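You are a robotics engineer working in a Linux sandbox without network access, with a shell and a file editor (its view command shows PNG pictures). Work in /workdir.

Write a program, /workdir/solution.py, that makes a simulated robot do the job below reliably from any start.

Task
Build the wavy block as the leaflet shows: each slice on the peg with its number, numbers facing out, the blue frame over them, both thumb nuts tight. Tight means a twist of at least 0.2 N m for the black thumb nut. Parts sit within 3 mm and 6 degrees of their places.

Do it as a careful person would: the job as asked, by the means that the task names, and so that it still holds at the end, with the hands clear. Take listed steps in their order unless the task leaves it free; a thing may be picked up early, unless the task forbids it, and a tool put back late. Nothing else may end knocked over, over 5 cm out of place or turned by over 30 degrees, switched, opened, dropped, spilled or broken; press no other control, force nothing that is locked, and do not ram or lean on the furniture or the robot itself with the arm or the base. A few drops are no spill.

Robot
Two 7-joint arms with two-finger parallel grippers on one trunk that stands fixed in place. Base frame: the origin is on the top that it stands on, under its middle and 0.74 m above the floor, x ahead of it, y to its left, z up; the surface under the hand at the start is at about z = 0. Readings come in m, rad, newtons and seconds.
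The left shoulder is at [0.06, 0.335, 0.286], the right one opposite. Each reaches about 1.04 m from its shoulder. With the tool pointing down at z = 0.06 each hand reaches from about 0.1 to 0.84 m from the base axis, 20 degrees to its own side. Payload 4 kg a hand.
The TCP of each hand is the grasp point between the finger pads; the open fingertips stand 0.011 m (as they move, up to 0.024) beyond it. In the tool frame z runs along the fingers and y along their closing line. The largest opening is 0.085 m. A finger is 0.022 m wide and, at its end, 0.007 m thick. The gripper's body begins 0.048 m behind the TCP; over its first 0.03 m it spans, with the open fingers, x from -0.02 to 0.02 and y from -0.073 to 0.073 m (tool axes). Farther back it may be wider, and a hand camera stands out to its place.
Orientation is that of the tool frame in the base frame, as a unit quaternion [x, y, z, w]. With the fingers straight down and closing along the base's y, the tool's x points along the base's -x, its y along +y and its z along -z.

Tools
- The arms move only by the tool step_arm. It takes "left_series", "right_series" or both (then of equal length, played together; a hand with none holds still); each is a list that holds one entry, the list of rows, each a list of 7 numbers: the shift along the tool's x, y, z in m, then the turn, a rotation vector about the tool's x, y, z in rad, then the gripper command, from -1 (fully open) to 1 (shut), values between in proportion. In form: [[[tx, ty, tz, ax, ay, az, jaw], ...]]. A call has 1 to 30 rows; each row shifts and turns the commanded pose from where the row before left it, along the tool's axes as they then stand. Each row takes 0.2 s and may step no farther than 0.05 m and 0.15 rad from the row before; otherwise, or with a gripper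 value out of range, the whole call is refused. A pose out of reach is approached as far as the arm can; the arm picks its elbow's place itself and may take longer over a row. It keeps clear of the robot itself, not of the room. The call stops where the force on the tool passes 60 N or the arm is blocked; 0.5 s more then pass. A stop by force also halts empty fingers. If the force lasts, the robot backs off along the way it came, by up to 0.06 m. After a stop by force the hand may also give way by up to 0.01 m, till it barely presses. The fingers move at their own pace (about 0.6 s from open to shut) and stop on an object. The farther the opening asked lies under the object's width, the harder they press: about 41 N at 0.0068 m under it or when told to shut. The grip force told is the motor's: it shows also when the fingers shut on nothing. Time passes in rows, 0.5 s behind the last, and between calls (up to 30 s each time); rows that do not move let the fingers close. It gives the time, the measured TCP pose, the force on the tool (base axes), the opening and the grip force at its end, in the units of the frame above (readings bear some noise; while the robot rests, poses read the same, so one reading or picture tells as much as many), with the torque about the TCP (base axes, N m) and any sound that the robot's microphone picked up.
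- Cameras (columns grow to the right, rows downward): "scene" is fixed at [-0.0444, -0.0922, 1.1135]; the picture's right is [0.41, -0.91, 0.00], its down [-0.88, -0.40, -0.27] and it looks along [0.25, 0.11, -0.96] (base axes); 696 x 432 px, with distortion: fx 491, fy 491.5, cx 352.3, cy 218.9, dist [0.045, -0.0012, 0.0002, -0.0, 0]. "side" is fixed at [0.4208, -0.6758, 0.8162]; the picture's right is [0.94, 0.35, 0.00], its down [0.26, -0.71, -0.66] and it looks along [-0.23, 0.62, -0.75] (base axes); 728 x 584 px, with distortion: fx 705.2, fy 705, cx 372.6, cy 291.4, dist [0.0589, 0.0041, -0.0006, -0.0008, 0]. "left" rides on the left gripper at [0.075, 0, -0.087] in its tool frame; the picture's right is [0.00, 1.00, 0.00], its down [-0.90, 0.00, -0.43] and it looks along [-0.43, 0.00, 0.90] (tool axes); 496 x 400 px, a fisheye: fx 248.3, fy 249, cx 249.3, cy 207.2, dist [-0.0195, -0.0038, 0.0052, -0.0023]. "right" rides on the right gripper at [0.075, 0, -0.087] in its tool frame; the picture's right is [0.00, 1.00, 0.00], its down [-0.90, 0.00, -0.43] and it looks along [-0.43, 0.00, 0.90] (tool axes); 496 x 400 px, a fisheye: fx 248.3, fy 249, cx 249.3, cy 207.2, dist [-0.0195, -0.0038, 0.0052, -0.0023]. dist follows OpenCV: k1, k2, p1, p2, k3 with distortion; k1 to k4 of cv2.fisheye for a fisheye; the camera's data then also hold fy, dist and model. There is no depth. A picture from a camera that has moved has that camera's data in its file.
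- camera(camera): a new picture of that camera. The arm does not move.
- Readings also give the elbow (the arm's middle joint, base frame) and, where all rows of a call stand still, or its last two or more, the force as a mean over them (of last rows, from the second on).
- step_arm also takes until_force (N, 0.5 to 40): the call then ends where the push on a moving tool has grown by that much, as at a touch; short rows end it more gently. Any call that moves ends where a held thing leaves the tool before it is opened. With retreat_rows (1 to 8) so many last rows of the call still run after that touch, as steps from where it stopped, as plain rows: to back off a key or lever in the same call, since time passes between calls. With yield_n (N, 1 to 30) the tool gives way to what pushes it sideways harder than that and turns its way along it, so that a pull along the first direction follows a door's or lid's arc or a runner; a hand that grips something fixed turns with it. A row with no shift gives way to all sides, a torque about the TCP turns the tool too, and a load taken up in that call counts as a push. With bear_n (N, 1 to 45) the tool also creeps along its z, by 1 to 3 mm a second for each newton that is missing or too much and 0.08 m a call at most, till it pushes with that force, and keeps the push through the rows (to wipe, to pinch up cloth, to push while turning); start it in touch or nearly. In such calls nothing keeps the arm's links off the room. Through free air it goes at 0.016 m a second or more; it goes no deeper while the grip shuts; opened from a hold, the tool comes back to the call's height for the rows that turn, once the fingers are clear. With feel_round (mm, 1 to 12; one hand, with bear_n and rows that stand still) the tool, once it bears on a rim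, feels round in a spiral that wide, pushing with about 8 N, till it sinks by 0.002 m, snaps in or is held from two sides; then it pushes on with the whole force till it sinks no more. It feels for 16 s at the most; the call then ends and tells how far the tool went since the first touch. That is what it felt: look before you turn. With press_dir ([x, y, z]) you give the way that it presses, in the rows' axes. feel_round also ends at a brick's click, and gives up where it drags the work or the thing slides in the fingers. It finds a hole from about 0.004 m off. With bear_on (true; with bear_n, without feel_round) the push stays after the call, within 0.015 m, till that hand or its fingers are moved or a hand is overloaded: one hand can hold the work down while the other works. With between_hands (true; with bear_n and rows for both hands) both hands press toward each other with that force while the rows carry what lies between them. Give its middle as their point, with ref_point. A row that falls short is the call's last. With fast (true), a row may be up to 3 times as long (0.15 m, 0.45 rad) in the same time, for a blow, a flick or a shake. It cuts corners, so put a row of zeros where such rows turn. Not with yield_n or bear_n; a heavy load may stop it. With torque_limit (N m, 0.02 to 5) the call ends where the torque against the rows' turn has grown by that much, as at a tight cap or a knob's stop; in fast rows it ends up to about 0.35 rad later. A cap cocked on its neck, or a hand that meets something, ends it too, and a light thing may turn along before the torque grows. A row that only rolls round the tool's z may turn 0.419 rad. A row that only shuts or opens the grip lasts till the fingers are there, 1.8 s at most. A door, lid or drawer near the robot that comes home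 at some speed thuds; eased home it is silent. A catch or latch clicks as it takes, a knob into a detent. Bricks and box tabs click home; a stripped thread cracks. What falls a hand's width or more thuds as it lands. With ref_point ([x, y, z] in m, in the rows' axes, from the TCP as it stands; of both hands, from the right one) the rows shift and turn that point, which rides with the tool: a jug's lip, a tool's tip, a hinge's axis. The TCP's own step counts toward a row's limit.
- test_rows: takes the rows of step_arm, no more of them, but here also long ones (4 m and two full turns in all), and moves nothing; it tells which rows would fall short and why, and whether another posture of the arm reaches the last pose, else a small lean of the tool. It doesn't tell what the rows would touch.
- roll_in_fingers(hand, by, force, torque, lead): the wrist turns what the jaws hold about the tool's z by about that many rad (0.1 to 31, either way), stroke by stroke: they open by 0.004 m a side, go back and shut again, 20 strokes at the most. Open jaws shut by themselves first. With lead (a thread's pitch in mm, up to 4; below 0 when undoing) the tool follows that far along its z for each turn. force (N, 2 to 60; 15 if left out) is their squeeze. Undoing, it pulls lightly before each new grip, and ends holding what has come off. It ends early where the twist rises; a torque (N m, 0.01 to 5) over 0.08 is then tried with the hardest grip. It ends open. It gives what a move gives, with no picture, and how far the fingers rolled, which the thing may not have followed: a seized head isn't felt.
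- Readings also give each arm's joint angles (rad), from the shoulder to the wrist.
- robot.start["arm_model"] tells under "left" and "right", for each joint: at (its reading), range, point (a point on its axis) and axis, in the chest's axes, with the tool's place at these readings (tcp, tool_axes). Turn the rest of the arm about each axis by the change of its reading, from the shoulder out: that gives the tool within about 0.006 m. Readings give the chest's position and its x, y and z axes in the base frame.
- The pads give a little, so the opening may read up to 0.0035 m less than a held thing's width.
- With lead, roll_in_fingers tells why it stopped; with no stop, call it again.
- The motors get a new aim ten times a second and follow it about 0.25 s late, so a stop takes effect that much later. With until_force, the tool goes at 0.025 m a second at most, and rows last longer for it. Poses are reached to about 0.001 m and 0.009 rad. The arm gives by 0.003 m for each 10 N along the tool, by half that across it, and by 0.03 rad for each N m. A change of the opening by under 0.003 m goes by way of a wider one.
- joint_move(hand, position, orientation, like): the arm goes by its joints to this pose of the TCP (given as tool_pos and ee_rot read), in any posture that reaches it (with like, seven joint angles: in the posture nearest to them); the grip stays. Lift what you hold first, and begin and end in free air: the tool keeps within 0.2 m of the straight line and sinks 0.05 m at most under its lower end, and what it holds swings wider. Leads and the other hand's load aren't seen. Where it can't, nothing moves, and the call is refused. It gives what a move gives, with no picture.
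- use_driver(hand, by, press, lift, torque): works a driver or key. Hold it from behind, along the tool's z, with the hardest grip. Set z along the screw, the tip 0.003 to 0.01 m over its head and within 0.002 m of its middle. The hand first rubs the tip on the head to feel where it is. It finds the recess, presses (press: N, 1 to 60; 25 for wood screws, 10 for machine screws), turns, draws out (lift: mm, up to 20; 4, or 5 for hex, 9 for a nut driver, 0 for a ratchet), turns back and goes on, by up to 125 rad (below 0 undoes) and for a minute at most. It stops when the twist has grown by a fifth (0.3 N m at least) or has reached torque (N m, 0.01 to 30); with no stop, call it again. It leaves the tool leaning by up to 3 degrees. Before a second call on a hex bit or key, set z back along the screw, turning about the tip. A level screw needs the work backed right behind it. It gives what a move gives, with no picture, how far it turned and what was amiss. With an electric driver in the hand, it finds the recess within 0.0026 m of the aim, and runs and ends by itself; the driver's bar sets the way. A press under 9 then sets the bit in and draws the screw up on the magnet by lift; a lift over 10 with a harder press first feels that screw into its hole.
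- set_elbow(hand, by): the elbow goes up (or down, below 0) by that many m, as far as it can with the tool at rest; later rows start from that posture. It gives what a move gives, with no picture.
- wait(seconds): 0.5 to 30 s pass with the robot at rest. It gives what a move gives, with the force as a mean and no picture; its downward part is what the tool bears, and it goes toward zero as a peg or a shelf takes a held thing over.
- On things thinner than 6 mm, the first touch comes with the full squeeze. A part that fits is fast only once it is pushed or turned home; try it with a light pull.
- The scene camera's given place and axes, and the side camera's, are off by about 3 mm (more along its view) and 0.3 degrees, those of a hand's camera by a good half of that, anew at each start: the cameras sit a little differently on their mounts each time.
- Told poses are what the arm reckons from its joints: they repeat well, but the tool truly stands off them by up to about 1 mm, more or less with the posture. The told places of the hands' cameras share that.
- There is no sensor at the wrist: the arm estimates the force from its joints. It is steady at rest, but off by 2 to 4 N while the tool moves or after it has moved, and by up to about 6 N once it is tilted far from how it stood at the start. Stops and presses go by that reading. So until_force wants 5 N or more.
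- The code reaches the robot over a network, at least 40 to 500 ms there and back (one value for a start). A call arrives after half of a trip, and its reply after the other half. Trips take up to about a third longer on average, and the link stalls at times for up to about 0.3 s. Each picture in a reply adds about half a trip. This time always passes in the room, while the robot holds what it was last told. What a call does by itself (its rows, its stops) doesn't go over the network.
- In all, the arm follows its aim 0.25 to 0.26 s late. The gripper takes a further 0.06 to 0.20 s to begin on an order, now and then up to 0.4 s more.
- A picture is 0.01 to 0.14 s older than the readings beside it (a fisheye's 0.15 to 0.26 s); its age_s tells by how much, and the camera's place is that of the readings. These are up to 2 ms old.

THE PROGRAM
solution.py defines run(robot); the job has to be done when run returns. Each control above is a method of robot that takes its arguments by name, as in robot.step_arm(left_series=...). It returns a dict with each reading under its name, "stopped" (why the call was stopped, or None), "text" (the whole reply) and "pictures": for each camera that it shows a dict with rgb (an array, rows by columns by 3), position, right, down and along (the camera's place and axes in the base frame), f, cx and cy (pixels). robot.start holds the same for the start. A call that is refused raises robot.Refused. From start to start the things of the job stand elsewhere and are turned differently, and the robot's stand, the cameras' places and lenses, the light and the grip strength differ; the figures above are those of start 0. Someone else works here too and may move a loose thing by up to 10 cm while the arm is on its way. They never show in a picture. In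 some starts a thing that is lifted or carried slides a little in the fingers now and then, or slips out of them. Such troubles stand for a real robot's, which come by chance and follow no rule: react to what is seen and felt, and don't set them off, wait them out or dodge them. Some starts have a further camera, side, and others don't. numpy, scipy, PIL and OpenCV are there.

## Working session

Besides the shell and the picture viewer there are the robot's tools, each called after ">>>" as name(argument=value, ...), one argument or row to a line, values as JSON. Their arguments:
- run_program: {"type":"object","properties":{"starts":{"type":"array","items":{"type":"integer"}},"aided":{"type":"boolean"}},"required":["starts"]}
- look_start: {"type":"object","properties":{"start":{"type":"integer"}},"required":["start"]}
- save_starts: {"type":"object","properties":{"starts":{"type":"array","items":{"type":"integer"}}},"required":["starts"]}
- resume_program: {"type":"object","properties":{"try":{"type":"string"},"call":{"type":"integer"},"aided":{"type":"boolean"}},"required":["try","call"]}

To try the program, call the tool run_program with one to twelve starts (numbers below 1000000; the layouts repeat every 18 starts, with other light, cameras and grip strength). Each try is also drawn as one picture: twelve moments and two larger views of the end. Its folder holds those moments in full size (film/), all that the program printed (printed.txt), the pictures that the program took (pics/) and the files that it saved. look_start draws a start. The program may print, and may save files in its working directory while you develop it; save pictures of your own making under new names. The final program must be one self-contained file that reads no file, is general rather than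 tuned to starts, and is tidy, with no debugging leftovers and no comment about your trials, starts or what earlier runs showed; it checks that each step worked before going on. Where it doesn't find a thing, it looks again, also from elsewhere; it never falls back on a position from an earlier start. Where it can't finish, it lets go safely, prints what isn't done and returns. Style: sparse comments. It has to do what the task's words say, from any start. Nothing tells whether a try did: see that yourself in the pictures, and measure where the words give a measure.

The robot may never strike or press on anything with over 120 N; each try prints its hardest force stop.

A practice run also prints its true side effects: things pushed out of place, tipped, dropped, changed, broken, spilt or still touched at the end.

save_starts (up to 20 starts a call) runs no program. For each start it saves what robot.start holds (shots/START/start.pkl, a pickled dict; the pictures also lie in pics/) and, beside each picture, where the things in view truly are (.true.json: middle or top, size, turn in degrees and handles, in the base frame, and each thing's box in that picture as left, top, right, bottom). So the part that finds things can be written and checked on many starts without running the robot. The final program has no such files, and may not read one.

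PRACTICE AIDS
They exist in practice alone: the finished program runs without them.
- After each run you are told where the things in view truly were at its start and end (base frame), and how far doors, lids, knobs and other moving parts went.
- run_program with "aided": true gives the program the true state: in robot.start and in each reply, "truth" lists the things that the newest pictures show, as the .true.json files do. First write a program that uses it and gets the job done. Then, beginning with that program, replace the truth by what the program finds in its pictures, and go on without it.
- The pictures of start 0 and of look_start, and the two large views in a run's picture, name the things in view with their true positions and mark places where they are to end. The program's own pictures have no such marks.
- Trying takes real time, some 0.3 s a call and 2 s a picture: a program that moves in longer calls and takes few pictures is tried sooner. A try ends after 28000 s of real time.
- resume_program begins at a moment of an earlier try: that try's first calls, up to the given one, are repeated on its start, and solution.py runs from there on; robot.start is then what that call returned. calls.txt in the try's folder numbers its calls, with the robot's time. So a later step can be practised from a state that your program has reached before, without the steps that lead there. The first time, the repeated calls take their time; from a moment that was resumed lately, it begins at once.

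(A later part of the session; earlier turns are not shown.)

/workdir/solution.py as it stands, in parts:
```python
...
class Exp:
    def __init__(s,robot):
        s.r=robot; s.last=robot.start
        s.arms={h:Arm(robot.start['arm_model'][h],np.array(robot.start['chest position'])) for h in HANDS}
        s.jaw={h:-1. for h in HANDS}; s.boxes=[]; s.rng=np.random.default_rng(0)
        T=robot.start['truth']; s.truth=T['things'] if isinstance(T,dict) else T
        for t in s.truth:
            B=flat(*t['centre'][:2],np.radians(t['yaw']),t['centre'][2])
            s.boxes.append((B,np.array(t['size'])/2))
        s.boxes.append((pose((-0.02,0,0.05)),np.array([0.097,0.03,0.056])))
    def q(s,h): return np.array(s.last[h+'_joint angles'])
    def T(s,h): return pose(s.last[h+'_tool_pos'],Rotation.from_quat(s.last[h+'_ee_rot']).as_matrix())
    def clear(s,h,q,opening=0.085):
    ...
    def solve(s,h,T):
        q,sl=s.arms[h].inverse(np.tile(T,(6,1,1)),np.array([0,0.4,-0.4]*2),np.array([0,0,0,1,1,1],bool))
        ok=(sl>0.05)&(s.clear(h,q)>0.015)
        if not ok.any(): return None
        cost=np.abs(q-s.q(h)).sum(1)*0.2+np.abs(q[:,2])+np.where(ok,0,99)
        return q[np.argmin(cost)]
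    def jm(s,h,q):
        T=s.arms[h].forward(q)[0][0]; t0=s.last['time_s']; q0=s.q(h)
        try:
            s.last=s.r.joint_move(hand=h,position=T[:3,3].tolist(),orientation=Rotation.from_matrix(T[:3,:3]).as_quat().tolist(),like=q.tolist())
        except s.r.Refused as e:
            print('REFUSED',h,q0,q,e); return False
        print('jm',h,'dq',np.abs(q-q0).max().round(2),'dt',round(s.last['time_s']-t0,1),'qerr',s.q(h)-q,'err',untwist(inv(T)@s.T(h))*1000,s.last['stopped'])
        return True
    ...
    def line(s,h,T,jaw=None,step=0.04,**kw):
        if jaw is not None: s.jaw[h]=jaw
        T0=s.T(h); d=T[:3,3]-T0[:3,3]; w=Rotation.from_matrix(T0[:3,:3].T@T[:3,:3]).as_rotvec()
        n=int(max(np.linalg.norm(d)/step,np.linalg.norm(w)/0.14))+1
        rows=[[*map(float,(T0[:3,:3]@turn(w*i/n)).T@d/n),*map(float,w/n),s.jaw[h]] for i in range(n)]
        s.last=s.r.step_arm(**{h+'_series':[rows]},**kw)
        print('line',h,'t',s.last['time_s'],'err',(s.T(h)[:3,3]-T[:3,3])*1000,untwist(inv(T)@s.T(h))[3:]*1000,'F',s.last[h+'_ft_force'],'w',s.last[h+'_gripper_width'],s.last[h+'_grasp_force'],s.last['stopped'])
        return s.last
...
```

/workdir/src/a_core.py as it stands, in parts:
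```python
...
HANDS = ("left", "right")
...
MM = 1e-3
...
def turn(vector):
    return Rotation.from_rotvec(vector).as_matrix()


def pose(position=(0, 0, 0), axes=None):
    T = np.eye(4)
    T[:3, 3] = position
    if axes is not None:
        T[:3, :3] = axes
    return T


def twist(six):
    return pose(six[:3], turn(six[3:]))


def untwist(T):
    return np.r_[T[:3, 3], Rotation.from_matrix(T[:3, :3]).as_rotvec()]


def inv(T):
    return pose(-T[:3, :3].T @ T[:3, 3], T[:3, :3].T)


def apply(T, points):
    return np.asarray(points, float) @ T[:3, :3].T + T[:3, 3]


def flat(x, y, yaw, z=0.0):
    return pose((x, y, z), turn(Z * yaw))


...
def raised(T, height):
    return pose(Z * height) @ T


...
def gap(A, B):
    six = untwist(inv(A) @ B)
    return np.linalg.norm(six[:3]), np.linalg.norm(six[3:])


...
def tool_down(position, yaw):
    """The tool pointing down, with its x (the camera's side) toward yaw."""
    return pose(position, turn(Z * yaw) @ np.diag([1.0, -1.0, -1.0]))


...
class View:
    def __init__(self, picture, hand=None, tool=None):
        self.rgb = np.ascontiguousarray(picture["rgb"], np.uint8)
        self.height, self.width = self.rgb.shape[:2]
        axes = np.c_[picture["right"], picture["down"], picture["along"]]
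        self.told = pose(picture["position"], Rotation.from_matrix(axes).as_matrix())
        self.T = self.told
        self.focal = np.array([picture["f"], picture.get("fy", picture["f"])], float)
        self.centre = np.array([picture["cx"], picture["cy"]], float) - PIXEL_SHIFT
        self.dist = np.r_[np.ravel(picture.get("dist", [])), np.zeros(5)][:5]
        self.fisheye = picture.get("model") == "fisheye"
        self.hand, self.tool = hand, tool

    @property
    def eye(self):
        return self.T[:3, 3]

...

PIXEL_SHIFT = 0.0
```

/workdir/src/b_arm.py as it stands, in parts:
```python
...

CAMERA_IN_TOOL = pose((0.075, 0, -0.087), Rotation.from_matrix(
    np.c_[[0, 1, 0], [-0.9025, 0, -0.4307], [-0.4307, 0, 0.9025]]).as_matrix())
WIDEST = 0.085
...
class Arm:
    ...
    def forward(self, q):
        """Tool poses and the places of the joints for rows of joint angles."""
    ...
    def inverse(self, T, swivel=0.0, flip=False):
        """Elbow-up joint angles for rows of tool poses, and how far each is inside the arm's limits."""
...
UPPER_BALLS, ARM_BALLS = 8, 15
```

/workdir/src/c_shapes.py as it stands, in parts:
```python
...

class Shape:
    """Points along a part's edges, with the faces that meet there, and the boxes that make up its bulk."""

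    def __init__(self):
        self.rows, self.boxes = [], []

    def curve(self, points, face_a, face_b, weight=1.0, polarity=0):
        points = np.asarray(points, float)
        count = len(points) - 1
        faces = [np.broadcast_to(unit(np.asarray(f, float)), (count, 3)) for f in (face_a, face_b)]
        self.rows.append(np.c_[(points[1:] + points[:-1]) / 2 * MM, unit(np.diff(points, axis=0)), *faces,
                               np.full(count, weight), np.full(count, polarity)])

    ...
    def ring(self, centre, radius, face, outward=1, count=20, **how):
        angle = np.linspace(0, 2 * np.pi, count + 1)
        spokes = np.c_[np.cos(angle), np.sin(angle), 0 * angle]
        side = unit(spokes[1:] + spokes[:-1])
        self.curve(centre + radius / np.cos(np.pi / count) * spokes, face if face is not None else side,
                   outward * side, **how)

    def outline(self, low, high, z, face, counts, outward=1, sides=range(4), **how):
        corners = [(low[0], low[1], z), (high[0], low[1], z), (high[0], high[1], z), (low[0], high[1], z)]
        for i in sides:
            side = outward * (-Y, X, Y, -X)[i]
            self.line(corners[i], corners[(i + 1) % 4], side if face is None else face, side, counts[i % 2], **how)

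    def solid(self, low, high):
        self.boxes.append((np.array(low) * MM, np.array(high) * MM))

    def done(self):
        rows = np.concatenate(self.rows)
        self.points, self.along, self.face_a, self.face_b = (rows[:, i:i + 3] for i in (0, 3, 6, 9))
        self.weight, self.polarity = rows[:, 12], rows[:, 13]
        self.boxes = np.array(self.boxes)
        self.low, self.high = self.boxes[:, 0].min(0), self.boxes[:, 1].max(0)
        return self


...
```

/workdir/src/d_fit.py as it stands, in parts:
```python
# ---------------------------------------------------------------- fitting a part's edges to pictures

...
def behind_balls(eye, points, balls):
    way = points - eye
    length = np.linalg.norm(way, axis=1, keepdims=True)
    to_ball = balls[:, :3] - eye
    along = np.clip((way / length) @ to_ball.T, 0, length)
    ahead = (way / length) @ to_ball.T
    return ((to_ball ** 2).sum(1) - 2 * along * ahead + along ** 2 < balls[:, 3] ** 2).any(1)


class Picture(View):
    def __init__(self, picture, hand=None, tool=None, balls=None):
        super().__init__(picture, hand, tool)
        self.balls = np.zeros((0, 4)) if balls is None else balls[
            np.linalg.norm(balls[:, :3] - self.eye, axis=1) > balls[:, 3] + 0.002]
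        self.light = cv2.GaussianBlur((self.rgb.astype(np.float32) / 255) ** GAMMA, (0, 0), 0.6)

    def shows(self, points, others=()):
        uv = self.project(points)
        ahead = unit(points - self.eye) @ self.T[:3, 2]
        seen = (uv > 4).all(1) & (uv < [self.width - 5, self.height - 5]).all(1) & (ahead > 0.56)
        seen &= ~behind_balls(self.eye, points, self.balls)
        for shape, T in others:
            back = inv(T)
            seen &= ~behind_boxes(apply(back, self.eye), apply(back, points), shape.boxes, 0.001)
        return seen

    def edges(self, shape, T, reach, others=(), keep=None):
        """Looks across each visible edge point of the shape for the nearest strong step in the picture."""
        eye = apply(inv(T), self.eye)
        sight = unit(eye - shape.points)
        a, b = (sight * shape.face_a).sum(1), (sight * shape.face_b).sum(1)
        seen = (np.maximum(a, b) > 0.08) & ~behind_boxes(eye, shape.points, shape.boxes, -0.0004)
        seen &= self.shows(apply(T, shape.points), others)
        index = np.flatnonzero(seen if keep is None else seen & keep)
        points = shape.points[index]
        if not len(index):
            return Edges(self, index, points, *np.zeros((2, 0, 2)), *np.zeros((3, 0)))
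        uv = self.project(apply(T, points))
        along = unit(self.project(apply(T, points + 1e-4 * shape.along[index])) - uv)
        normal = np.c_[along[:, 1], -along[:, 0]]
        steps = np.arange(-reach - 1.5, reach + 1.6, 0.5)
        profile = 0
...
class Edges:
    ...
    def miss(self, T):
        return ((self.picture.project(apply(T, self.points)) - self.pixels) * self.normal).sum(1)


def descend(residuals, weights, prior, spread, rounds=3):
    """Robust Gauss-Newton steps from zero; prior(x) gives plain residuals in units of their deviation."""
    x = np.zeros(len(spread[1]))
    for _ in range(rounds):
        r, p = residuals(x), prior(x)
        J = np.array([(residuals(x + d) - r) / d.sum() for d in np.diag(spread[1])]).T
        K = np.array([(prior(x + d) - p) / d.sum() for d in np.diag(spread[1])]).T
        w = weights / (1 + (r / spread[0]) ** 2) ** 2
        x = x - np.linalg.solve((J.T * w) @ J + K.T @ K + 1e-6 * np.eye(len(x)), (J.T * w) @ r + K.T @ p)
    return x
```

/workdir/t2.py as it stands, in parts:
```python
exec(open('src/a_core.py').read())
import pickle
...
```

View /workdir/v/a.png

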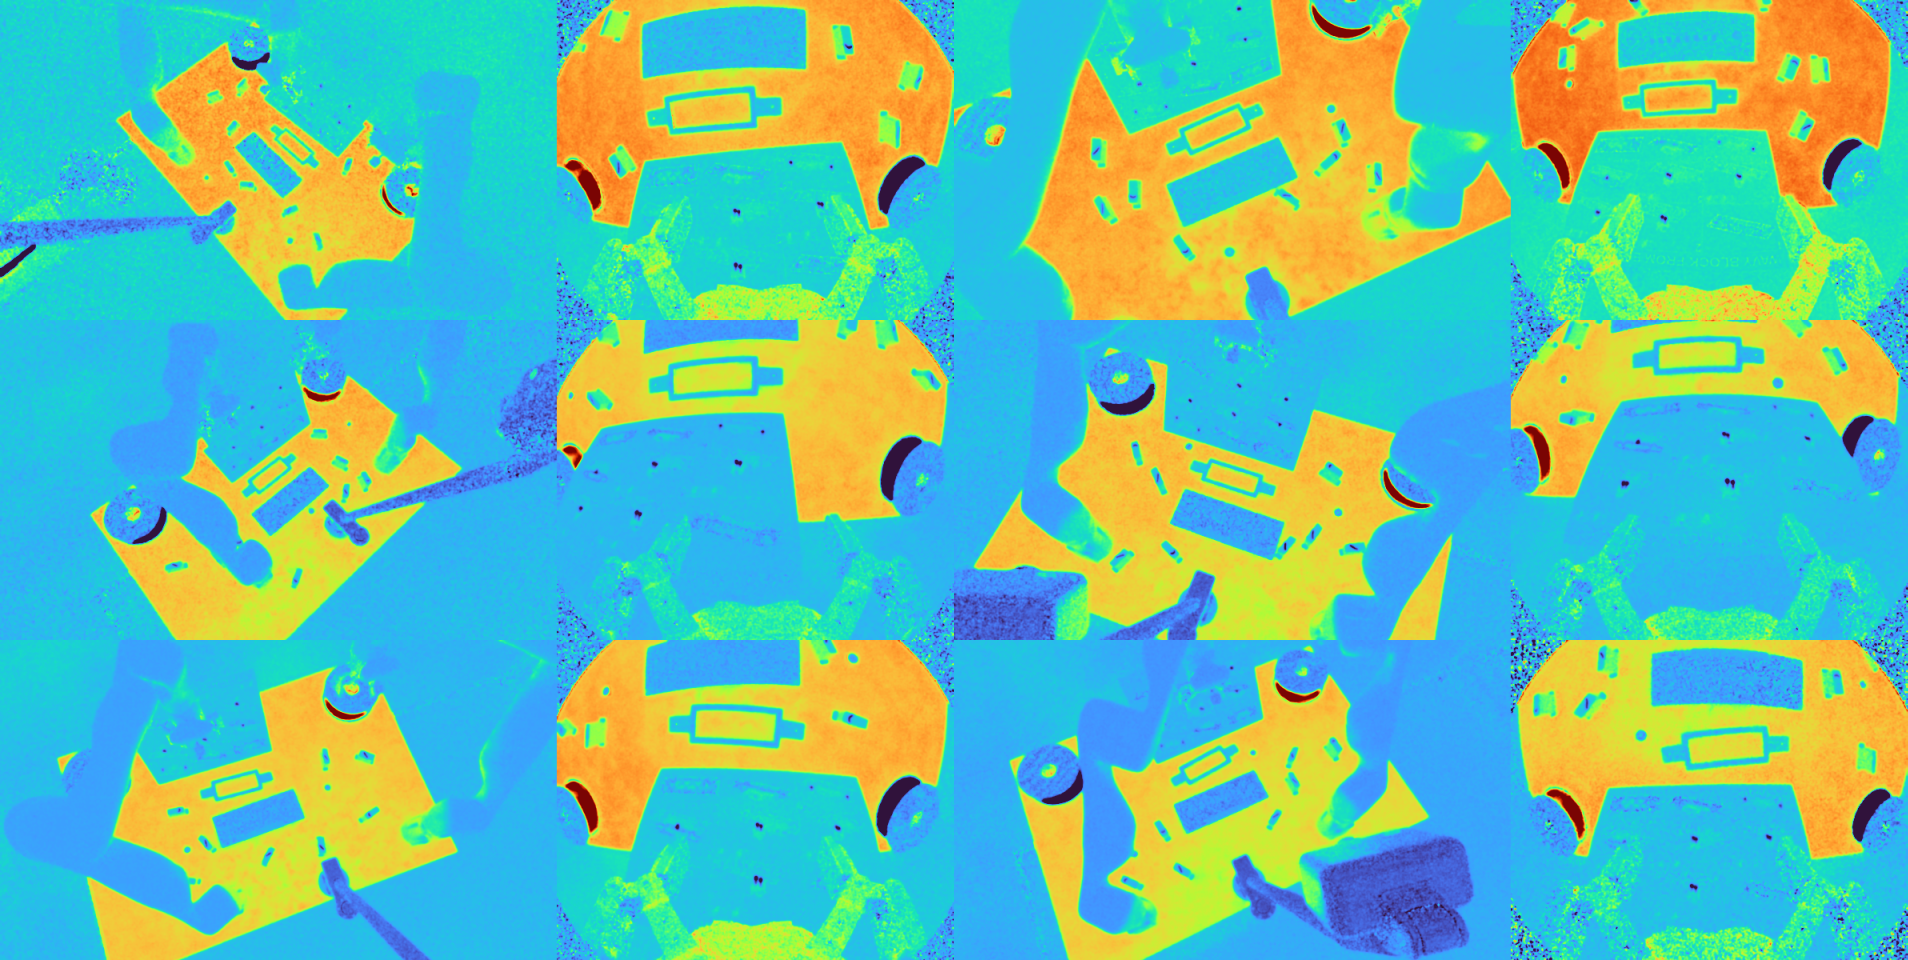

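View /workdir/v/b.png

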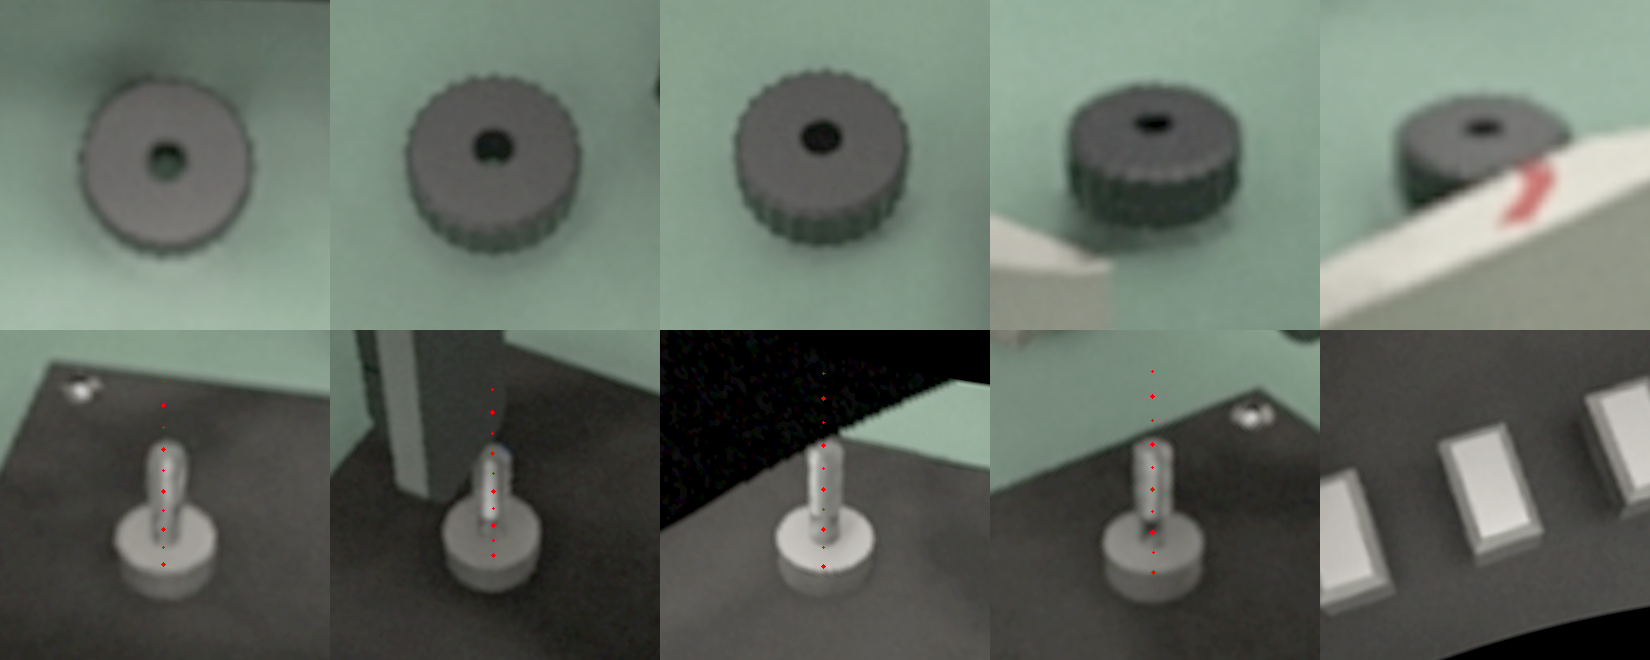

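```bash
cd /workdir; mkdir -p old; cp -r src old/src1; python3 - <<'EOF'
s=open('src/a_core.py').read()
s=s.replace(" - PIXEL_SHIFT","").replace("\n\nPIXEL_SHIFT = 0.0\n","")
s=s.replace("def __init__(self, picture, hand=None, tool=None):","def __init__(self, picture):").replace("        self.hand, self.tool = hand, tool\n","")
open('src/a_core.py','w').write(s)
s=open('src/b_arm.py').read()
s=s.replace("pose((0.075, 0, -0.087), Rotation","pose((0.075, 0, -0.0876), Rotation").replace("[-0.9025, 0, -0.4307], [-0.4307, 0, 0.9025]","[-0.903, 0, -0.4296], [-0.4296, 0, 0.903]")
open('src/b_arm.py','w').write(s)
s=open('src/c_shapes.py').read()
s=s[:s.index('class Shape')]+'''PITCH, STUD, STUD_TOP, PEG_TOP, FOOT, PLATE_TOP = 18.6, 114.1, 30.0, 8.4, 8.0, 11.5
FRAME_HEIGHT, NUT_HEIGHT, NUT_RADIUS, NUT_BOSS = 13.6, 15.0, 12.8, 5.0
# Height of each slice's top at its left edge, middle and right edge: on the numbered end, then on the far end.
SLICE_TOPS = {1: ((50.2, 45.5, 41.7), (47.0, 43.1, 40.9)), 2: ((41.5, 40.4, 41.9), (41.0, 41.7, 44.8)),
              3: ((42.2, 46.6, 52.0), (45.0, 50.3, 57.0)), 4: ((52.5, 58.0, 62.0), (57.8, 64.2, 68.3)),
              5: ((62.2, 63.6, 62.5), (68.4, 69.7, 68.1)), 6: ((62.3, 59.2, 55.1), (67.9, 63.6, 58.1)),
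              7: ((54.8, 51.2, 49.4), (57.6, 52.6, 48.9)), 8: ((49.3, 50.0, 53.3), (48.6, 47.6, 49.7))}


'''+s[s.index('class Shape'):s.index('    def done(self)')]+'''    def done(self, hull=None):
        rows = np.concatenate(self.rows)
        self.points, self.along, self.face_a, self.face_b = (rows[:, i:i + 3] for i in (0, 3, 6, 9))
        self.weight, self.polarity = rows[:, 12], rows[:, 13]
        self.boxes = np.array(self.boxes)
        self.hull = self.boxes if hull is None else np.array(hull) * MM
        self.low, self.high = self.hull[:, 0].min(0), self.hull[:, 1].max(0)
        self.middle = (self.low + self.high) / 2
        balls = []
        for low, high in self.hull:
            cell = (high - low) / np.ceil((high - low) / 0.0185)
            centres = itertools.product(*(np.arange(a + c / 2, b, c) for a, b, c in zip(low, high, cell)))
            balls += [(*centre, 0.42 * np.linalg.norm(cell)) for centre in centres]
        self.balls = np.array(balls)
        return self


def plate_shape():
    """Origin in the middle of the top, x toward peg 8, the labels on the side of -y."""
    s = Shape()
    s.outline((-155.1, -60.1), (155.1, 60.1), 0, Z, (40, 16), weight=0.5)
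    s.outline((-155.1, -60.1), (155.1, 60.1), -10.6, None, (30, 12), weight=0.25)
    s.solid((-155, -60, -PLATE_TOP), (155, 60, 0))
    for x in (np.arange(8) - 3.5) * PITCH:
        s.outline((x - 7.45, -56.55), (x + 7.45, -41.5), 0.8, Z, (4, 3), polarity=1, sides=(0, 2))
        s.outline((x - 7.45, -56.55), (x + 7.45, -41.5), 0.8, Z, (4, 3), polarity=1, sides=(1, 3), weight=0.5)
        s.outline((x - 3.5, 1.4), (x + 3.5, 14.6), PEG_TOP, Z, (2, 4), weight=0.4)
        s.solid((x - 3.5, 1.4, 0), (x + 3.5, 14.6, PEG_TOP))
    for x in (-STUD, STUD):
        s.ring((x, 0, 7.75), 8.9, Z)
        s.solid((x - 3, -3, 0), (x + 3, 3, STUD_TOP))
        s.solid((x - 6.3, -6.3, 0), (x + 6.3, 6.3, 7.7))
    return s.done()


def frame_shape():
    s = Shape()
    for z, face, weight in ((FRAME_HEIGHT, Z, 1.0), (0.3, -Z, 0.5)):
        s.outline((-85.1, -37.8), (85.1, 37.8), z, face, (30, 0), sides=(0, 2), weight=weight)
        s.outline((-75.6, -27.2), (75.6, 27.2), z, face, (26, 10), outward=-1, weight=weight)
        for k in (-1, 1):
            s.line((k * 130, -16, z), (k * 130, 16, z), face, k * X, 8, weight=weight)
            s.ring((k * STUD, 0, z), 3.6, face, outward=-1, count=12, weight=weight if z > 1 else 0)
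            for j in (-1, 1):
                s.line((k * 85.1, j * 16, z), (k * 85.1, j * 37.8, z), face, k * X, 5, weight=weight)
                s.line((k * 85.1, j * 16, z), (k * 130, j * 16, z), face, j * Y, 8, weight=weight)
    for k in (-1, 1):
        for a, b in (((-85.1, k * 27.2), (85.1, k * 37.8)), ((k * 75.6, -37.8), (k * 85.1, 37.8)),
                     ((k * 84, -16), (k * 130, 16))):
            s.solid((*np.minimum(a, b), 0.3), (*np.maximum(a, b), FRAME_HEIGHT))
    return s.done()


def nut_shape():
    s = Shape()
    s.ring((0, 0, NUT_HEIGHT), NUT_RADIUS - 0.2, Z, count=36)
    s.ring((0, 0, NUT_HEIGHT), 3.0, Z, outward=-1, count=12)
    s.ring((0, 0, NUT_BOSS), NUT_RADIUS - 0.2, -Z, count=36, weight=0.5)
    for a, b in ((11.4, 4.7), (8.7, 8.7), (4.7, 11.4)):
        s.solid((-a, -b, NUT_BOSS), (a, b, NUT_HEIGHT))
    return s.done([((-12.5, -12.5, 0), (12.5, 12.5, NUT_HEIGHT))])


def slice_shape(number):
    """Origin in the middle of the bottom, x toward the next slice, the number on the side of -y."""
    s = Shape()
    x = np.linspace(-9, 9, 8)
    curves = [np.polyfit([-9, 0, 9], heights, 2) for heights in SLICE_TOPS[number]]
    tops = {-1: np.polyval(curves[0], x), 1: np.polyval(curves[1], x)}
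    rise = (tops[1] - tops[-1]) / 52
    for j in (-1, 1):
        slope = np.diff(tops[j]) / np.diff(x)
        s.curve(np.c_[x, np.full(8, j * 26), tops[j]], np.c_[-slope, -rise[1:], np.ones(7)], j * Y)
        for k, end in ((-1, 0), (1, -1)):
            s.line((k * 9, j * 26, FOOT), (k * 9, j * 26, tops[j][end]), k * X, j * Y, 12)
            s.line((k * 9, j * 34.1, 0), (k * 9, j * 34.1, FOOT), k * X, j * Y, 2)
            for z, face in ((FOOT - 0.3, Z), (0, -Z)):
                s.line((k * 9, j * 26, z), (k * 9, j * 34.1, z), face, k * X, 2)
        for z, face in ((FOOT - 0.3, Z), (0, -Z)):
            s.line((-9, j * 34.1, z), (9, j * 34.1, z), face, j * Y, 5)
    for k, end in ((-1, 0), (1, -1)):
        slope = np.diff(tops[-1] + tops[1])[end] / np.diff(x)[end] / 2
        s.line((k * 9, -26, tops[-1][end]), (k * 9, 26, tops[1][end]), (-slope, -rise[end], 1), k * X, 14)
        s.line((k * 9, -26, 0), (k * 9, 26, 0), -Z, k * X, 16)
    feet = (-9, -34.1, 0), (9, 34.1, FOOT - 0.3)
    s.solid(*feet)
    for a, b in ((0, 2), (2, 5), (5, 7)):
        s.solid((x[a], -26, 0), (x[b], 26, min(tops[-1][a:b + 1].min(), tops[1][a:b + 1].min())))

    def top(x, y):
        return np.c_[x, y, np.polyval(curves[0], x) * (26 - y) / 52 + np.polyval(curves[1], x) * (26 + y) / 52] * MM

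    x = np.linspace(-6.5, 6.5, 9)
    s.red_line = top(x, 15.1 * np.sin(2 * np.pi * (x + (number - 4.5) * PITCH) / 56.1 + 0.6))
    s.roof = top(*np.array(list(itertools.product((-5, 0, 5), np.linspace(-22, 22, 9)))).T)
    return s.done([feet, ((-9, -26, 0), (9, 26, np.max(SLICE_TOPS[number])))])


def leaflet_shape():
    """Origin in the middle of the board's lower edge, y up along its face."""
    s = Shape()
    s.outline((-210, 0), (210, 297), 0, Z, (24, 20), sides=(0, 1, 3))
    s.solid((-210, 0, -4), (210, 297, 0))
    return s.done()


PLATE, FRAME, NUT, LEAFLET = plate_shape(), frame_shape(), nut_shape(), leaflet_shape()
SLICES = {number: slice_shape(number) for number in SLICE_TOPS}
LEAFLET_LEAN = pose((0, 0, 0.002), turn(X * 1.09))
'''
open('src/c_shapes.py','w').write(s)

s=open('src/d_fit.py').read()
s=s.replace('''    def __init__(self, picture, hand=None, tool=None, balls=None):
        super().__init__(picture, hand, tool)
        self.balls = np.zeros((0, 4)) if balls is None else balls[
            np.linalg.norm(balls[:, :3] - self.eye, axis=1) > balls[:, 3] + 0.002]
''','''    def __init__(self, picture, balls, hand=None):
        super().__init__(picture)
        self.hand, self.tool = hand, self.told @ inv(CAMERA_IN_TOOL)
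        self.balls = balls[np.linalg.norm(balls[:, :3] - self.eye, axis=1) > balls[:, 3] + 0.002]
''')
s=s.replace("apply(back, points), shape.boxes, 0.001)","apply(back, points), shape.hull, 0.001)")
s=s.replace("    def edges(self, shape, T, reach, others=(), keep=None):","    def edges(self, shape, T, reach, others=()):").replace("np.flatnonzero(seen if keep is None else seen & keep)","np.flatnonzero(seen & (shape.weight > 0))")
s=s.replace('''    along = np.clip((way / length) @ to_ball.T, 0, length)
    ahead = (way / length) @ to_ball.T
''','''    ahead = (way / length) @ to_ball.T
    along = np.clip(ahead, 0, length)
''')
s=s[:s.index('def descend')]+'''def descend(residuals, weights, tolerance, start, spread, rounds=2):
    """Robust Gauss-Newton steps; each unknown is drawn toward zero with the given spread."""
    x = start
    for _ in range(rounds):
        r = residuals(x)
        J = np.array([(residuals(x + step) - r) / 1e-5 for step in 1e-5 * np.eye(len(x))])
        w = weights / (1 + (r / tolerance) ** 2) ** 2
        x = x - np.linalg.solve((J * w) @ J.T + np.diag(spread ** -2.0), (J * w) @ r + x / spread ** 2)
    return x


def support(edges, T):
    """The share of the visible edge points that lie on an edge of the picture, and how many there are."""
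    weight = sum(e.weight.sum() for e in edges)
    hits = sum((e.weight * e.found * np.exp(-(e.miss(T) / 0.9) ** 2)).sum() for e in edges)
    return hits / (weight + 3), weight


ON_TABLE = np.array([0.02, 0.02, 0.0006, 0.006, 0.006, 0.3])
ANYHOW = np.array([0.01, 0.01, 0.01, 0.2, 0.2, 0.2])


def fit(shape, T, pictures, spread, reaches=(5, 3, 2, 1.5), others=(), axes=None):
    """The pose near T at which the shape's edges lie best on the pictures, with its support."""
    anchor = pose(apply(T, shape.middle), axes)
    local, x = inv(anchor) @ T, np.zeros(6)
    for reach in reaches:
        edges = [p.edges(shape, T, reach, others) for p in pictures]

        def residuals(y):
            moved = anchor @ twist(y) @ local
            return np.concatenate([e.miss(moved) for e in edges])

        x = descend(residuals, np.concatenate([e.found * e.weight for e in edges]), 0.4 * reach, x, spread)
        T = anchor @ twist(x) @ local
    return T, *support(edges, T)


def fit_mount(T, pictures, others):
    """The plate's pose and the hand camera's true seat on its mount, from pictures taken at several turns."""
    x, start = np.zeros(12), T
    spread = np.array([0.01, 0.01, 0.0002, 0.001, 0.001, 0.05, 0.002, 0.002, 0.002, 0.002, 0.002, 0.002])

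    def place(y):
        for p in pictures:
            p.T = p.told @ twist(y[6:])
        return start @ twist(y[:6])

    for reach in (7, 5, 3, 2, 1.5, 1.5):
        edges = [p.edges(PLATE, place(x), reach, others) for p in pictures]

        def residuals(y):
            moved = place(y)
            return np.concatenate([e.miss(moved) for e in edges])

        x = descend(residuals, np.concatenate([e.found * e.weight for e in edges]), 0.4 * reach, x, spread)
    return place(x), twist(x[6:]), support(edges, place(x))[0]
'''
open('src/d_fit.py','w').write(s)
EOF
cat > src/f_rig.py <<'EOF'
# ---------------------------------------------------------------- moving without touching

class Trouble(Exception):
    """A step did not go as planned."""


class Thing:
    def __init__(self, name, shape, T=None):
        self.name, self.shape, self.T = name, shape, T
        self.hand = self.grip = None
        self.placed = False

    @property
    def middle(self):
        return apply(self.T, self.shape.middle)


def box_distance(points, T, boxes):
    local = (points - T[:3, 3]) @ T[:3, :3]
    out = np.abs(local[..., None, :] - boxes.mean(1)) - (boxes[:, 1] - boxes[:, 0]) / 2
    return (np.linalg.norm(np.maximum(out, 0), axis=-1) + np.minimum(out.max(-1), 0)).min(-1)


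def rod_distance(points, a, b, radius):
    way = np.subtract(b, a)
    part = np.clip((points - a) @ way / (way @ way), 0, 1)
    return np.linalg.norm(points - a - part[..., None] * way, axis=-1) - radius


def ball_distance(points, centres, radii):
    squares = (points ** 2).sum(-1)[..., None] - 2 * points @ np.swapaxes(centres, -1, -2)
    return (np.sqrt(np.maximum(squares + (centres ** 2).sum(-1)[..., None, :], 0)) - radii).min(-1)


MAST_FOOT = np.array([[(-0.115, -0.03, 0.06), (0.078, 0.03, 0.108)]])
ROBOT_RODS = [((0, 0, -0.01), (0, 0, 0.03), 0.05), ((0, 0, 0.1), (-0.15, 0, 1.0), 0.022),
              ((0.06, 0.33, 0), (0.06, 0.33, 0.286), 0.05), ((0.06, -0.33, 0), (0.06, -0.33, 0.286), 0.05)]
SELF_MARGIN, TRAVEL_MARGIN = 0.006, 0.012
POSTURES = [(swivel, flip) for flip in (False, True) for swivel in (0.0, 0.45, -0.45, 0.9, -0.9)]


class Rig:
    """The robot, with what is known of the room around it."""

    def __init__(self, robot):
        self.robot, self.state = robot, dict(robot.start)
        chest = np.array(self.state["chest position"], float)
        self.arms = {h: Arm(self.state["arm_model"][h], chest) for h in HANDS}
        self.aim = {h: self.tool(h) for h in HANDS}
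        self.opening = dict.fromkeys(HANDS, WIDEST)
        self.mount = {h: np.eye(4) for h in HANDS}
        self.things, self.fixtures = [], []
        self.random = np.random.default_rng(0)

    def joints(self, hand):
        return np.array(self.state[hand + "_joint angles"], float)

    def tool(self, hand):
        return pose(self.state[hand + "_tool_pos"], Rotation.from_quat(self.state[hand + "_ee_rot"]).as_matrix())

    def width(self, hand):
        return float(np.clip(self.state[hand + "_gripper_width"], 0, WIDEST))

    def force(self, hand):
        return np.array(self.state[hand + "_ft_force"], float)

    def held(self, hand):
        return next((t for t in self.things if t.hand == hand), None)

    def around(self, *skip):
        return [(t.shape, t.T) for t in self.things if t.T is not None and t.hand is None and t not in skip]

    def body(self, hand):
        centres, radii = self.arms[hand].balls(self.joints(hand), self.width(hand))
        return np.c_[centres[0], radii]

    # Clearance and postures

    def room_distance(self, points, skip=()):
        distance = points[..., 2].copy()
        for T, boxes in [(T, shape.hull) for shape, T in self.around(*skip)] + self.fixtures:
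            rough = box_distance(points, T, np.array([[boxes[:, 0].min(0), boxes[:, 1].max(0)]]))
            if len(boxes) > 1:
                near = rough < 0.04
                rough[near] = box_distance(points[near], T, boxes)
            distance = np.minimum(distance, rough)
        return distance

    @staticmethod
    def stand_distance(points):
        return np.min([box_distance(points, np.eye(4), MAST_FOOT)]
                      + [rod_distance(points, *rod) for rod in ROBOT_RODS], axis=0)

    def clearance(self, hand, q, opening, load=None, skip=(), other=True):
        centres, radii = self.arms[hand].balls(q, opening, load)
        points, size = centres[:, UPPER_BALLS:], radii[UPPER_BALLS:]
        distance = np.minimum(self.room_distance(points, skip), self.stand_distance(points) - SELF_MARGIN) - size
        own = ball_distance(centres[:, ARM_BALLS:], centres[:, :UPPER_BALLS], radii[:UPPER_BALLS]) - radii[ARM_BALLS:]
        mast = rod_distance(centres[:, :UPPER_BALLS], *ROBOT_RODS[1]) - radii[:UPPER_BALLS]
        least = np.min([distance.min(1), own.min(1), mast.min(1)], axis=0)
        if other:
            body = self.body(HANDS[hand == "left"])
            least = np.minimum(least, (ball_distance(centres, body[:, :3], body[:, 3]) - radii).min(1) - 0.015)
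        return least

    def load(self, hand):
        thing = self.held(hand)
        return None if thing is None else np.c_[apply(thing.grip, thing.shape.balls[:, :3]), thing.shape.balls[:, 3]]

    def posture(self, hand, poses, opening, skip=(), margin=0.003, near=None, roll=0.0, other=True):
        """The best joint angles for the first of these poses from which the rest follow in a straight move.

        Returns the angles and their cost, or None."""
        arm, count = self.arms[hand], len(poses)
        swivel, flip = np.repeat(POSTURES, count, axis=0).T
        q, slack = arm.inverse(np.tile(poses, (len(POSTURES), 1, 1)), swivel, flip > 0)
        q, slack = q.reshape(-1, count, 7), slack.reshape(-1, count).min(1)
        good = (slack > 0.06) & (np.abs(q[..., 5]).min(1) > 0.15) & (np.ptp(q, axis=1).max(1) < 1.0)
        good &= np.abs(q[..., 6]).max(1) < arm.range[6, 1] - roll
        if not good.any():
            return None
        q, slack = q[good], slack[good]
        room = self.clearance(hand, q.reshape(-1, 7), opening, skip=skip, other=other).reshape(-1, count).min(1)
        start = self.joints(hand) if near is None else near
        cost = 0.15 * np.abs(q[:, 0] - start).max(1) + 0.5 * np.abs(q[:, 0, 2]) + 0.3 * (q[:, 0, 5] < 0)
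        cost += 4 * np.maximum(0.2 - slack, 0) + 60 * np.maximum(0.012 - room, 0) + np.where(room > margin, 0, np.inf)
        best = cost.argmin()
        return (q[best, 0], cost[best]) if np.isfinite(cost[best]) else None

    def route(self, hand, goal):
        arm, start = self.arms[hand], self.joints(hand)
        opening, load = self.width(hand), self.load(hand)
        ends = self.clearance(hand, [start, goal], opening, load)

        def free(a, b):
            q = np.linspace(a, b, int(np.abs(a - b).max() / 0.04) + 3)
            margin = np.full(len(q), TRAVEL_MARGIN)
            for end, room in zip((start, goal), ends):
                margin = np.minimum(margin, room - 0.002 + 0.04 * np.abs(q - end).max(1))
            return (self.clearance(hand, q, opening, load) > margin).all()

        if free(start, goal):
            return [goal]
        tools = arm.forward([start, goal])[0]
        out, back = [], []
        for spread in (0.15, 0.3, 0.5, 0.8):
            stops = start + self.random.uniform(0, 1, (40, 1)) * (goal - start)
            stops += self.random.normal(0, spread, stops.shape)
            for q, T in zip((start, goal), tools):
                lifts = [pose(self.random.normal(0, 0.1 * spread, 3) + Z * 0.25 * spread) @ T for _ in range(6)]
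                stops = np.r_[stops, arm.inverse(lifts, q[2], q[5] < 0)[0]]
            stops = stops[(arm.slack(stops) > 0.05) & (self.clearance(hand, stops, opening, load) > 0.03)]
            for stop in sorted(stops, key=lambda s: np.linalg.norm(s - start) + np.linalg.norm(s - goal))[:25]:
                first, second = free(start, stop), free(stop, goal)
                if first and second:
                    return [stop, goal]
                out += [stop] * bool(first)
                back += [stop] * bool(second)
            for a, b in sorted(itertools.product(out, back), key=lambda pair: np.linalg.norm(pair[0] - pair[1]))[:30]:
                if free(a, b):
                    return [a, b, goal]
        raise Trouble(f"no free way for the {hand} hand")

    # Commands

    def call(self, control, **arguments):
        try:
            reply = getattr(self.robot, control)(**arguments)
        except self.robot.Refused as refusal:
            raise Trouble(f"{control} was refused: {refusal}") from None
        self.state.update(reply)
        return reply

    def jaw(self, hand):
        return float(1 - 2 * self.opening[hand] / WIDEST)

    def settle(self, hand, aim):
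        """Notes where the hand was sent, or where it is if it did not get there; tells whether it did."""
        shift, angle = gap(aim, self.tool(hand))
        arrived = not self.state["stopped"] and shift < 0.006 and angle < 0.05
        self.aim[hand] = aim if arrived else self.tool(hand)
        return arrived

    def rows(self, hand, T, count):
        start = self.aim[hand]
        shift, spin_by = (T[:3, 3] - start[:3, 3]) / count, untwist(inv(start) @ T)[3:] / count
        return [[*((start[:3, :3] @ turn(spin_by * i)).T @ shift).tolist(), *spin_by.tolist(), self.jaw(hand)]
                for i in range(count)]

    def line(self, hand, T, step=0.03, **how):
        shift, angle = gap(self.aim[hand], T)
        count = min(30, int(max(shift / step, angle / 0.12)) + 1)
        self.call("step_arm", **{hand + "_series": [self.rows(hand, T, count)]}, **how)
        return self.settle(hand, T)

    def grip(self, hand, opening):
        self.opening[hand] = float(np.clip(opening, 0, WIDEST))
        self.call("step_arm", **{hand + "_series": [self.rows(hand, self.aim[hand], 1)]})

    def swing(self, hand, q):
        arm = self.arms[hand]
        path = arm.forward(np.linspace(self.joints(hand), q, 21))[0]
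        points, T = path[:, :3, 3], path[-1]
        if (np.linalg.norm(points - np.linspace(points[0], points[-1], 21), axis=1).max() > 0.14
                or points[:, 2].min() < min(points[0, 2], points[-1, 2]) - 0.035):
            self.swing(hand, (self.joints(hand) + q) / 2)
            return self.swing(hand, q)
        self.call("joint_move", hand=hand, position=T[:3, 3].tolist(), like=q.tolist(),
                  orientation=Rotation.from_matrix(T[:3, :3]).as_quat().tolist())
        if not self.settle(hand, T):
            raise Trouble(f"the {hand} arm stopped on its way: {self.state['stopped']}")

    def travel(self, hand, q):
        for stop in self.route(hand, q):
            self.swing(hand, stop)

    def picture(self, camera):
        return self.read(camera, self.call("camera", camera=camera)["pictures"][camera])

    def read(self, camera, data):
        rods = [np.c_[np.linspace(a, b, int(np.linalg.norm(np.subtract(a, b)) / r) + 2), np.full(
            int(np.linalg.norm(np.subtract(a, b)) / r) + 2, r)] for a, b, r in ROBOT_RODS]
        bracket = np.c_[np.linspace((-0.09, 0, 0.09), (0.055, 0, 0.09), 8), np.full(8, 0.034)]
        bodies = [self.body(h) + (0, 0, 0, 0.001) for h in HANDS]
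        picture = Picture(data, np.concatenate([*rods, bracket, *bodies]), camera if camera in HANDS else None)
        if camera in HANDS:
            picture.T = picture.told @ self.mount[camera]
        return picture
EOF
cat > src/z_debug.py <<'EOF'
import pickle, time
np.set_printoptions(precision=4, suppress=True, linewidth=200)
_read, _call = Rig.read, Rig.call
_n = [0, 0]
def _dread(self, camera, data):
    p = _read(self, camera, data)
    _n[0] += 1
    pickle.dump(dict(data=data, balls=p.balls, hand=p.hand, T=p.T, state={k: v for k, v in self.state.items() if k not in ('pictures', 'truth')}, aim=self.aim,
                     things=[(t.name, t.T, t.hand, t.grip, t.placed) for t in self.things]), open(f'p{_n[0]:03d}.pkl', 'wb'))
    print(f'   picture p{_n[0]:03d} {camera}')
    return p
def _dcall(self, control, **a):
    r = _call(self, control, **a)
    _n[1] += 1
    h = a.get('hand') or ('left' if 'left_series' in a else 'right')
    if control != 'camera':
        extra = {k: v for k, v in a.items() if not k.endswith('series') and k not in ('hand', 'position', 'orientation', 'like')}
        known = ('stopped', 'text', 'time_s', 'truth', 'pictures', 'chest position', 'chest axes')
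        more = {k: v for k, v in r.items() if k not in known and not k.startswith(('left_', 'right_')) and 'joints allow' not in k}
        print(f"   #{_n[1]} {r.get('time_s')} {control} {h} {extra or ''} p={r.get(h + '_tool_pos')} F={r.get(h + '_ft_force')} M={r.get(h + '_moment')} w={r.get(h + '_gripper_width')} g={r.get(h + '_grasp_force')}",
              r['stopped'] or '', more or '')
    return r
Rig.read, Rig.call = _dread, _dcall
EOF
cat > exp1.py <<'EOF'
def run(robot):
    rig = Rig(robot)
    T = robot.start['truth']; T = T['things'] if isinstance(T, dict) else T
    sl = [Thing(f'slice {i+1}', SLICES[i+1], flat(*t['centre'][:2], np.radians(t['yaw']))) for i, t in enumerate([t for t in T if t['name'] == 'block slice'])]
    nuts = [Thing('nut', NUT, flat(*t['centre'][:2], 0)) for t in T if 'nut' in t['name']]
    frame = Thing('frame', FRAME, flat(0.423, 0.06, np.radians(-88)))
    plate = Thing('plate', PLATE, flat(0.29, 0.06, -np.pi / 2, PLATE_TOP * MM))
    rig.things = sl + nuts + [frame, plate, Thing('leaflet', LEAFLET, flat(0.487, 0.048, -np.pi / 2) @ LEAFLET_LEAN)]
    def park(h):
        rig.travel(h, rig.posture(h, [tool_down((0.35, 0.45 if h == 'left' else -0.36, 0.3), 0)], WIDEST)[0])
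    plates = {}
    for h in HANDS:
        park(HANDS[h == 'left'])
        pics = []
        for k in range(4):
            yaw = (np.pi - k * np.pi / 2) * (1 if h == 'left' else -1)
            Tt = tool_down(plate.T[:3, 3] + Z * 0.12 - 0.02 * np.array([np.cos(yaw), np.sin(yaw), 0]), yaw)
            rig.travel(h, rig.posture(h, [Tt], WIDEST)[0]); pics.append(rig.picture(h))
        plates[h], rig.mount[h], s = fit_mount(plate.T, pics, rig.around(plate))
        print(h, untwist(plates[h]), untwist(rig.mount[h]) * 1000, s)
        if h == 'left':
            rig.line(h, raised(rig.aim[h], -0.06))
            for d in [0 * X] + [X * 0.3] * 4 + [-X * 0.3] * 4 + [Y * 0.3] * 4:
                rig.line(h, pose(d * MM) @ rig.aim[h]); p = rig.picture(h)
                Tp = fit(PLATE, plates[h], [p], ANYHOW)[0]
                seen = plates[h] @ inv(Tp) @ p.tool
                print('aim', rig.aim[h][:3, 3] * 1000, 'told', (rig.tool(h) - rig.aim[h])[:3, 3] * 1000, 'cam', (p.tool - rig.aim[h])[:3, 3] * 1000, 'seen', (seen - rig.aim[h])[:3, 3] * 1000)
            rig.line(h, raised(rig.aim[h], 0.06))
    for n in (1, 2, 3):
        t = sl[n - 1]; h = 'left' if t.T[1, 3] > 0 else 'right'
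        park(HANDS[h == 'left'])
        G = tool_down((0.005, 0, max(0.038, t.shape.high[2] - 0.018)), 0)
        rig.grip(h, 0.074)
        q = rig.posture(h, [raised(t.T @ G, 0.09), t.T @ G], 0.074, skip=[t])
        print('posture', n, q)
        if q is None: continue
        rig.travel(h, q[0]); p = rig.picture(h)
        T0 = t.T; t.T, s, w = fit(t.shape, t.T, [p], ON_TABLE, others=rig.around(t)); print('fit', untwist(inv(T0) @ t.T) * 1000, s, w)
        rig.line(h, raised(t.T @ G, 0.05)); rig.line(h, t.T @ G, until_force=10); rig.grip(h, 0); t.hand, t.grip = h, inv(G)
        rig.line(h, raised(rig.aim[h], 0.09))
        goal = plates[h] @ pose(((n - 4.5) * PITCH * MM, 0, 0))
        def look():
            p = rig.picture(h)
            Ts, s, w = fit(t.shape, p.tool @ t.grip, [p], ANYHOW, axes=p.tool[:3, :3]); print('in hand', untwist(inv(p.tool @ inv(G)) @ Ts) * 1000, s, w)
            t.grip = inv(p.tool) @ Ts
            Tp, s, w = fit(PLATE, plates[h], [p], np.array([.001, .001, .001, .004, .004, .004]), reaches=(3, 2, 1.5), others=rig.around(plate) + [(t.shape, Ts)])
            print('plate', untwist(inv(plates[h]) @ Tp) * 1000, s, w, 'cam-aim', untwist(inv(rig.aim[h]) @ p.tool) * 1000)
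            return Tp @ pose(((n - 4.5) * PITCH * MM, 0, 0)), Ts
        rig.travel(h, rig.posture(h, [goal @ pose((0.004, 0, 0.085)) @ G, goal @ G], 0.052)[0])
        goal, Ts = look()
        rig.line(h, goal @ pose((0.003, 0, 0.013)) @ inv(t.grip), until_force=10)
        goal, Ts = look()
        M = inv(Ts) @ rig.aim[h]
        rig.line(h, goal @ pose((0, 0, 0.011)) @ M)
        goal2, Ts = look(); print('error', untwist(inv(goal2) @ Ts) * 1000)
        rig.line(h, goal @ pose((0, 0, -0.003)) @ M, step=0.003, until_force=8)
        print('height', untwist(inv(goal) @ rig.tool(h) @ t.grip) * 1000)
        goal2, Ts = look(); print('error', untwist(inv(goal2) @ Ts) * 1000)
        rig.grip(h, 0.066); t.hand = None; t.T = goal
        rig.line(h, raised(rig.aim[h], 0.07))
        p = rig.picture(h); Ts, s, w = fit(t.shape, t.T, [p], ANYHOW, others=rig.around(t, plate)); print('seated', untwist(inv(goal) @ Ts) * 1000, s, w)
EOF
cat > build.sh <<'EOF'
#!/bin/bash
# build.sh [final] | build.sh dev | build.sh exp file
cd /workdir
python3 - "$@" <<'PY'
import sys,glob
a=sys.argv[1:]
fs=sorted(glob.glob('src/[a-y]_*.py'))
if a[0] in('dev','exp'): fs+=['src/z_debug.py']
if a[0]=='exp': fs+=a[1:]
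open('solution.py','w').write('\n\n'.join(open(f).read().rstrip('\n')+'\n' for f in fs))
PY
python3 -c "exec(open('solution.py').read())" && wc -l solution.py
EOF
chmod +x build.sh; ./build.sh exp exp1.py
```

```text
857 solution.py
```

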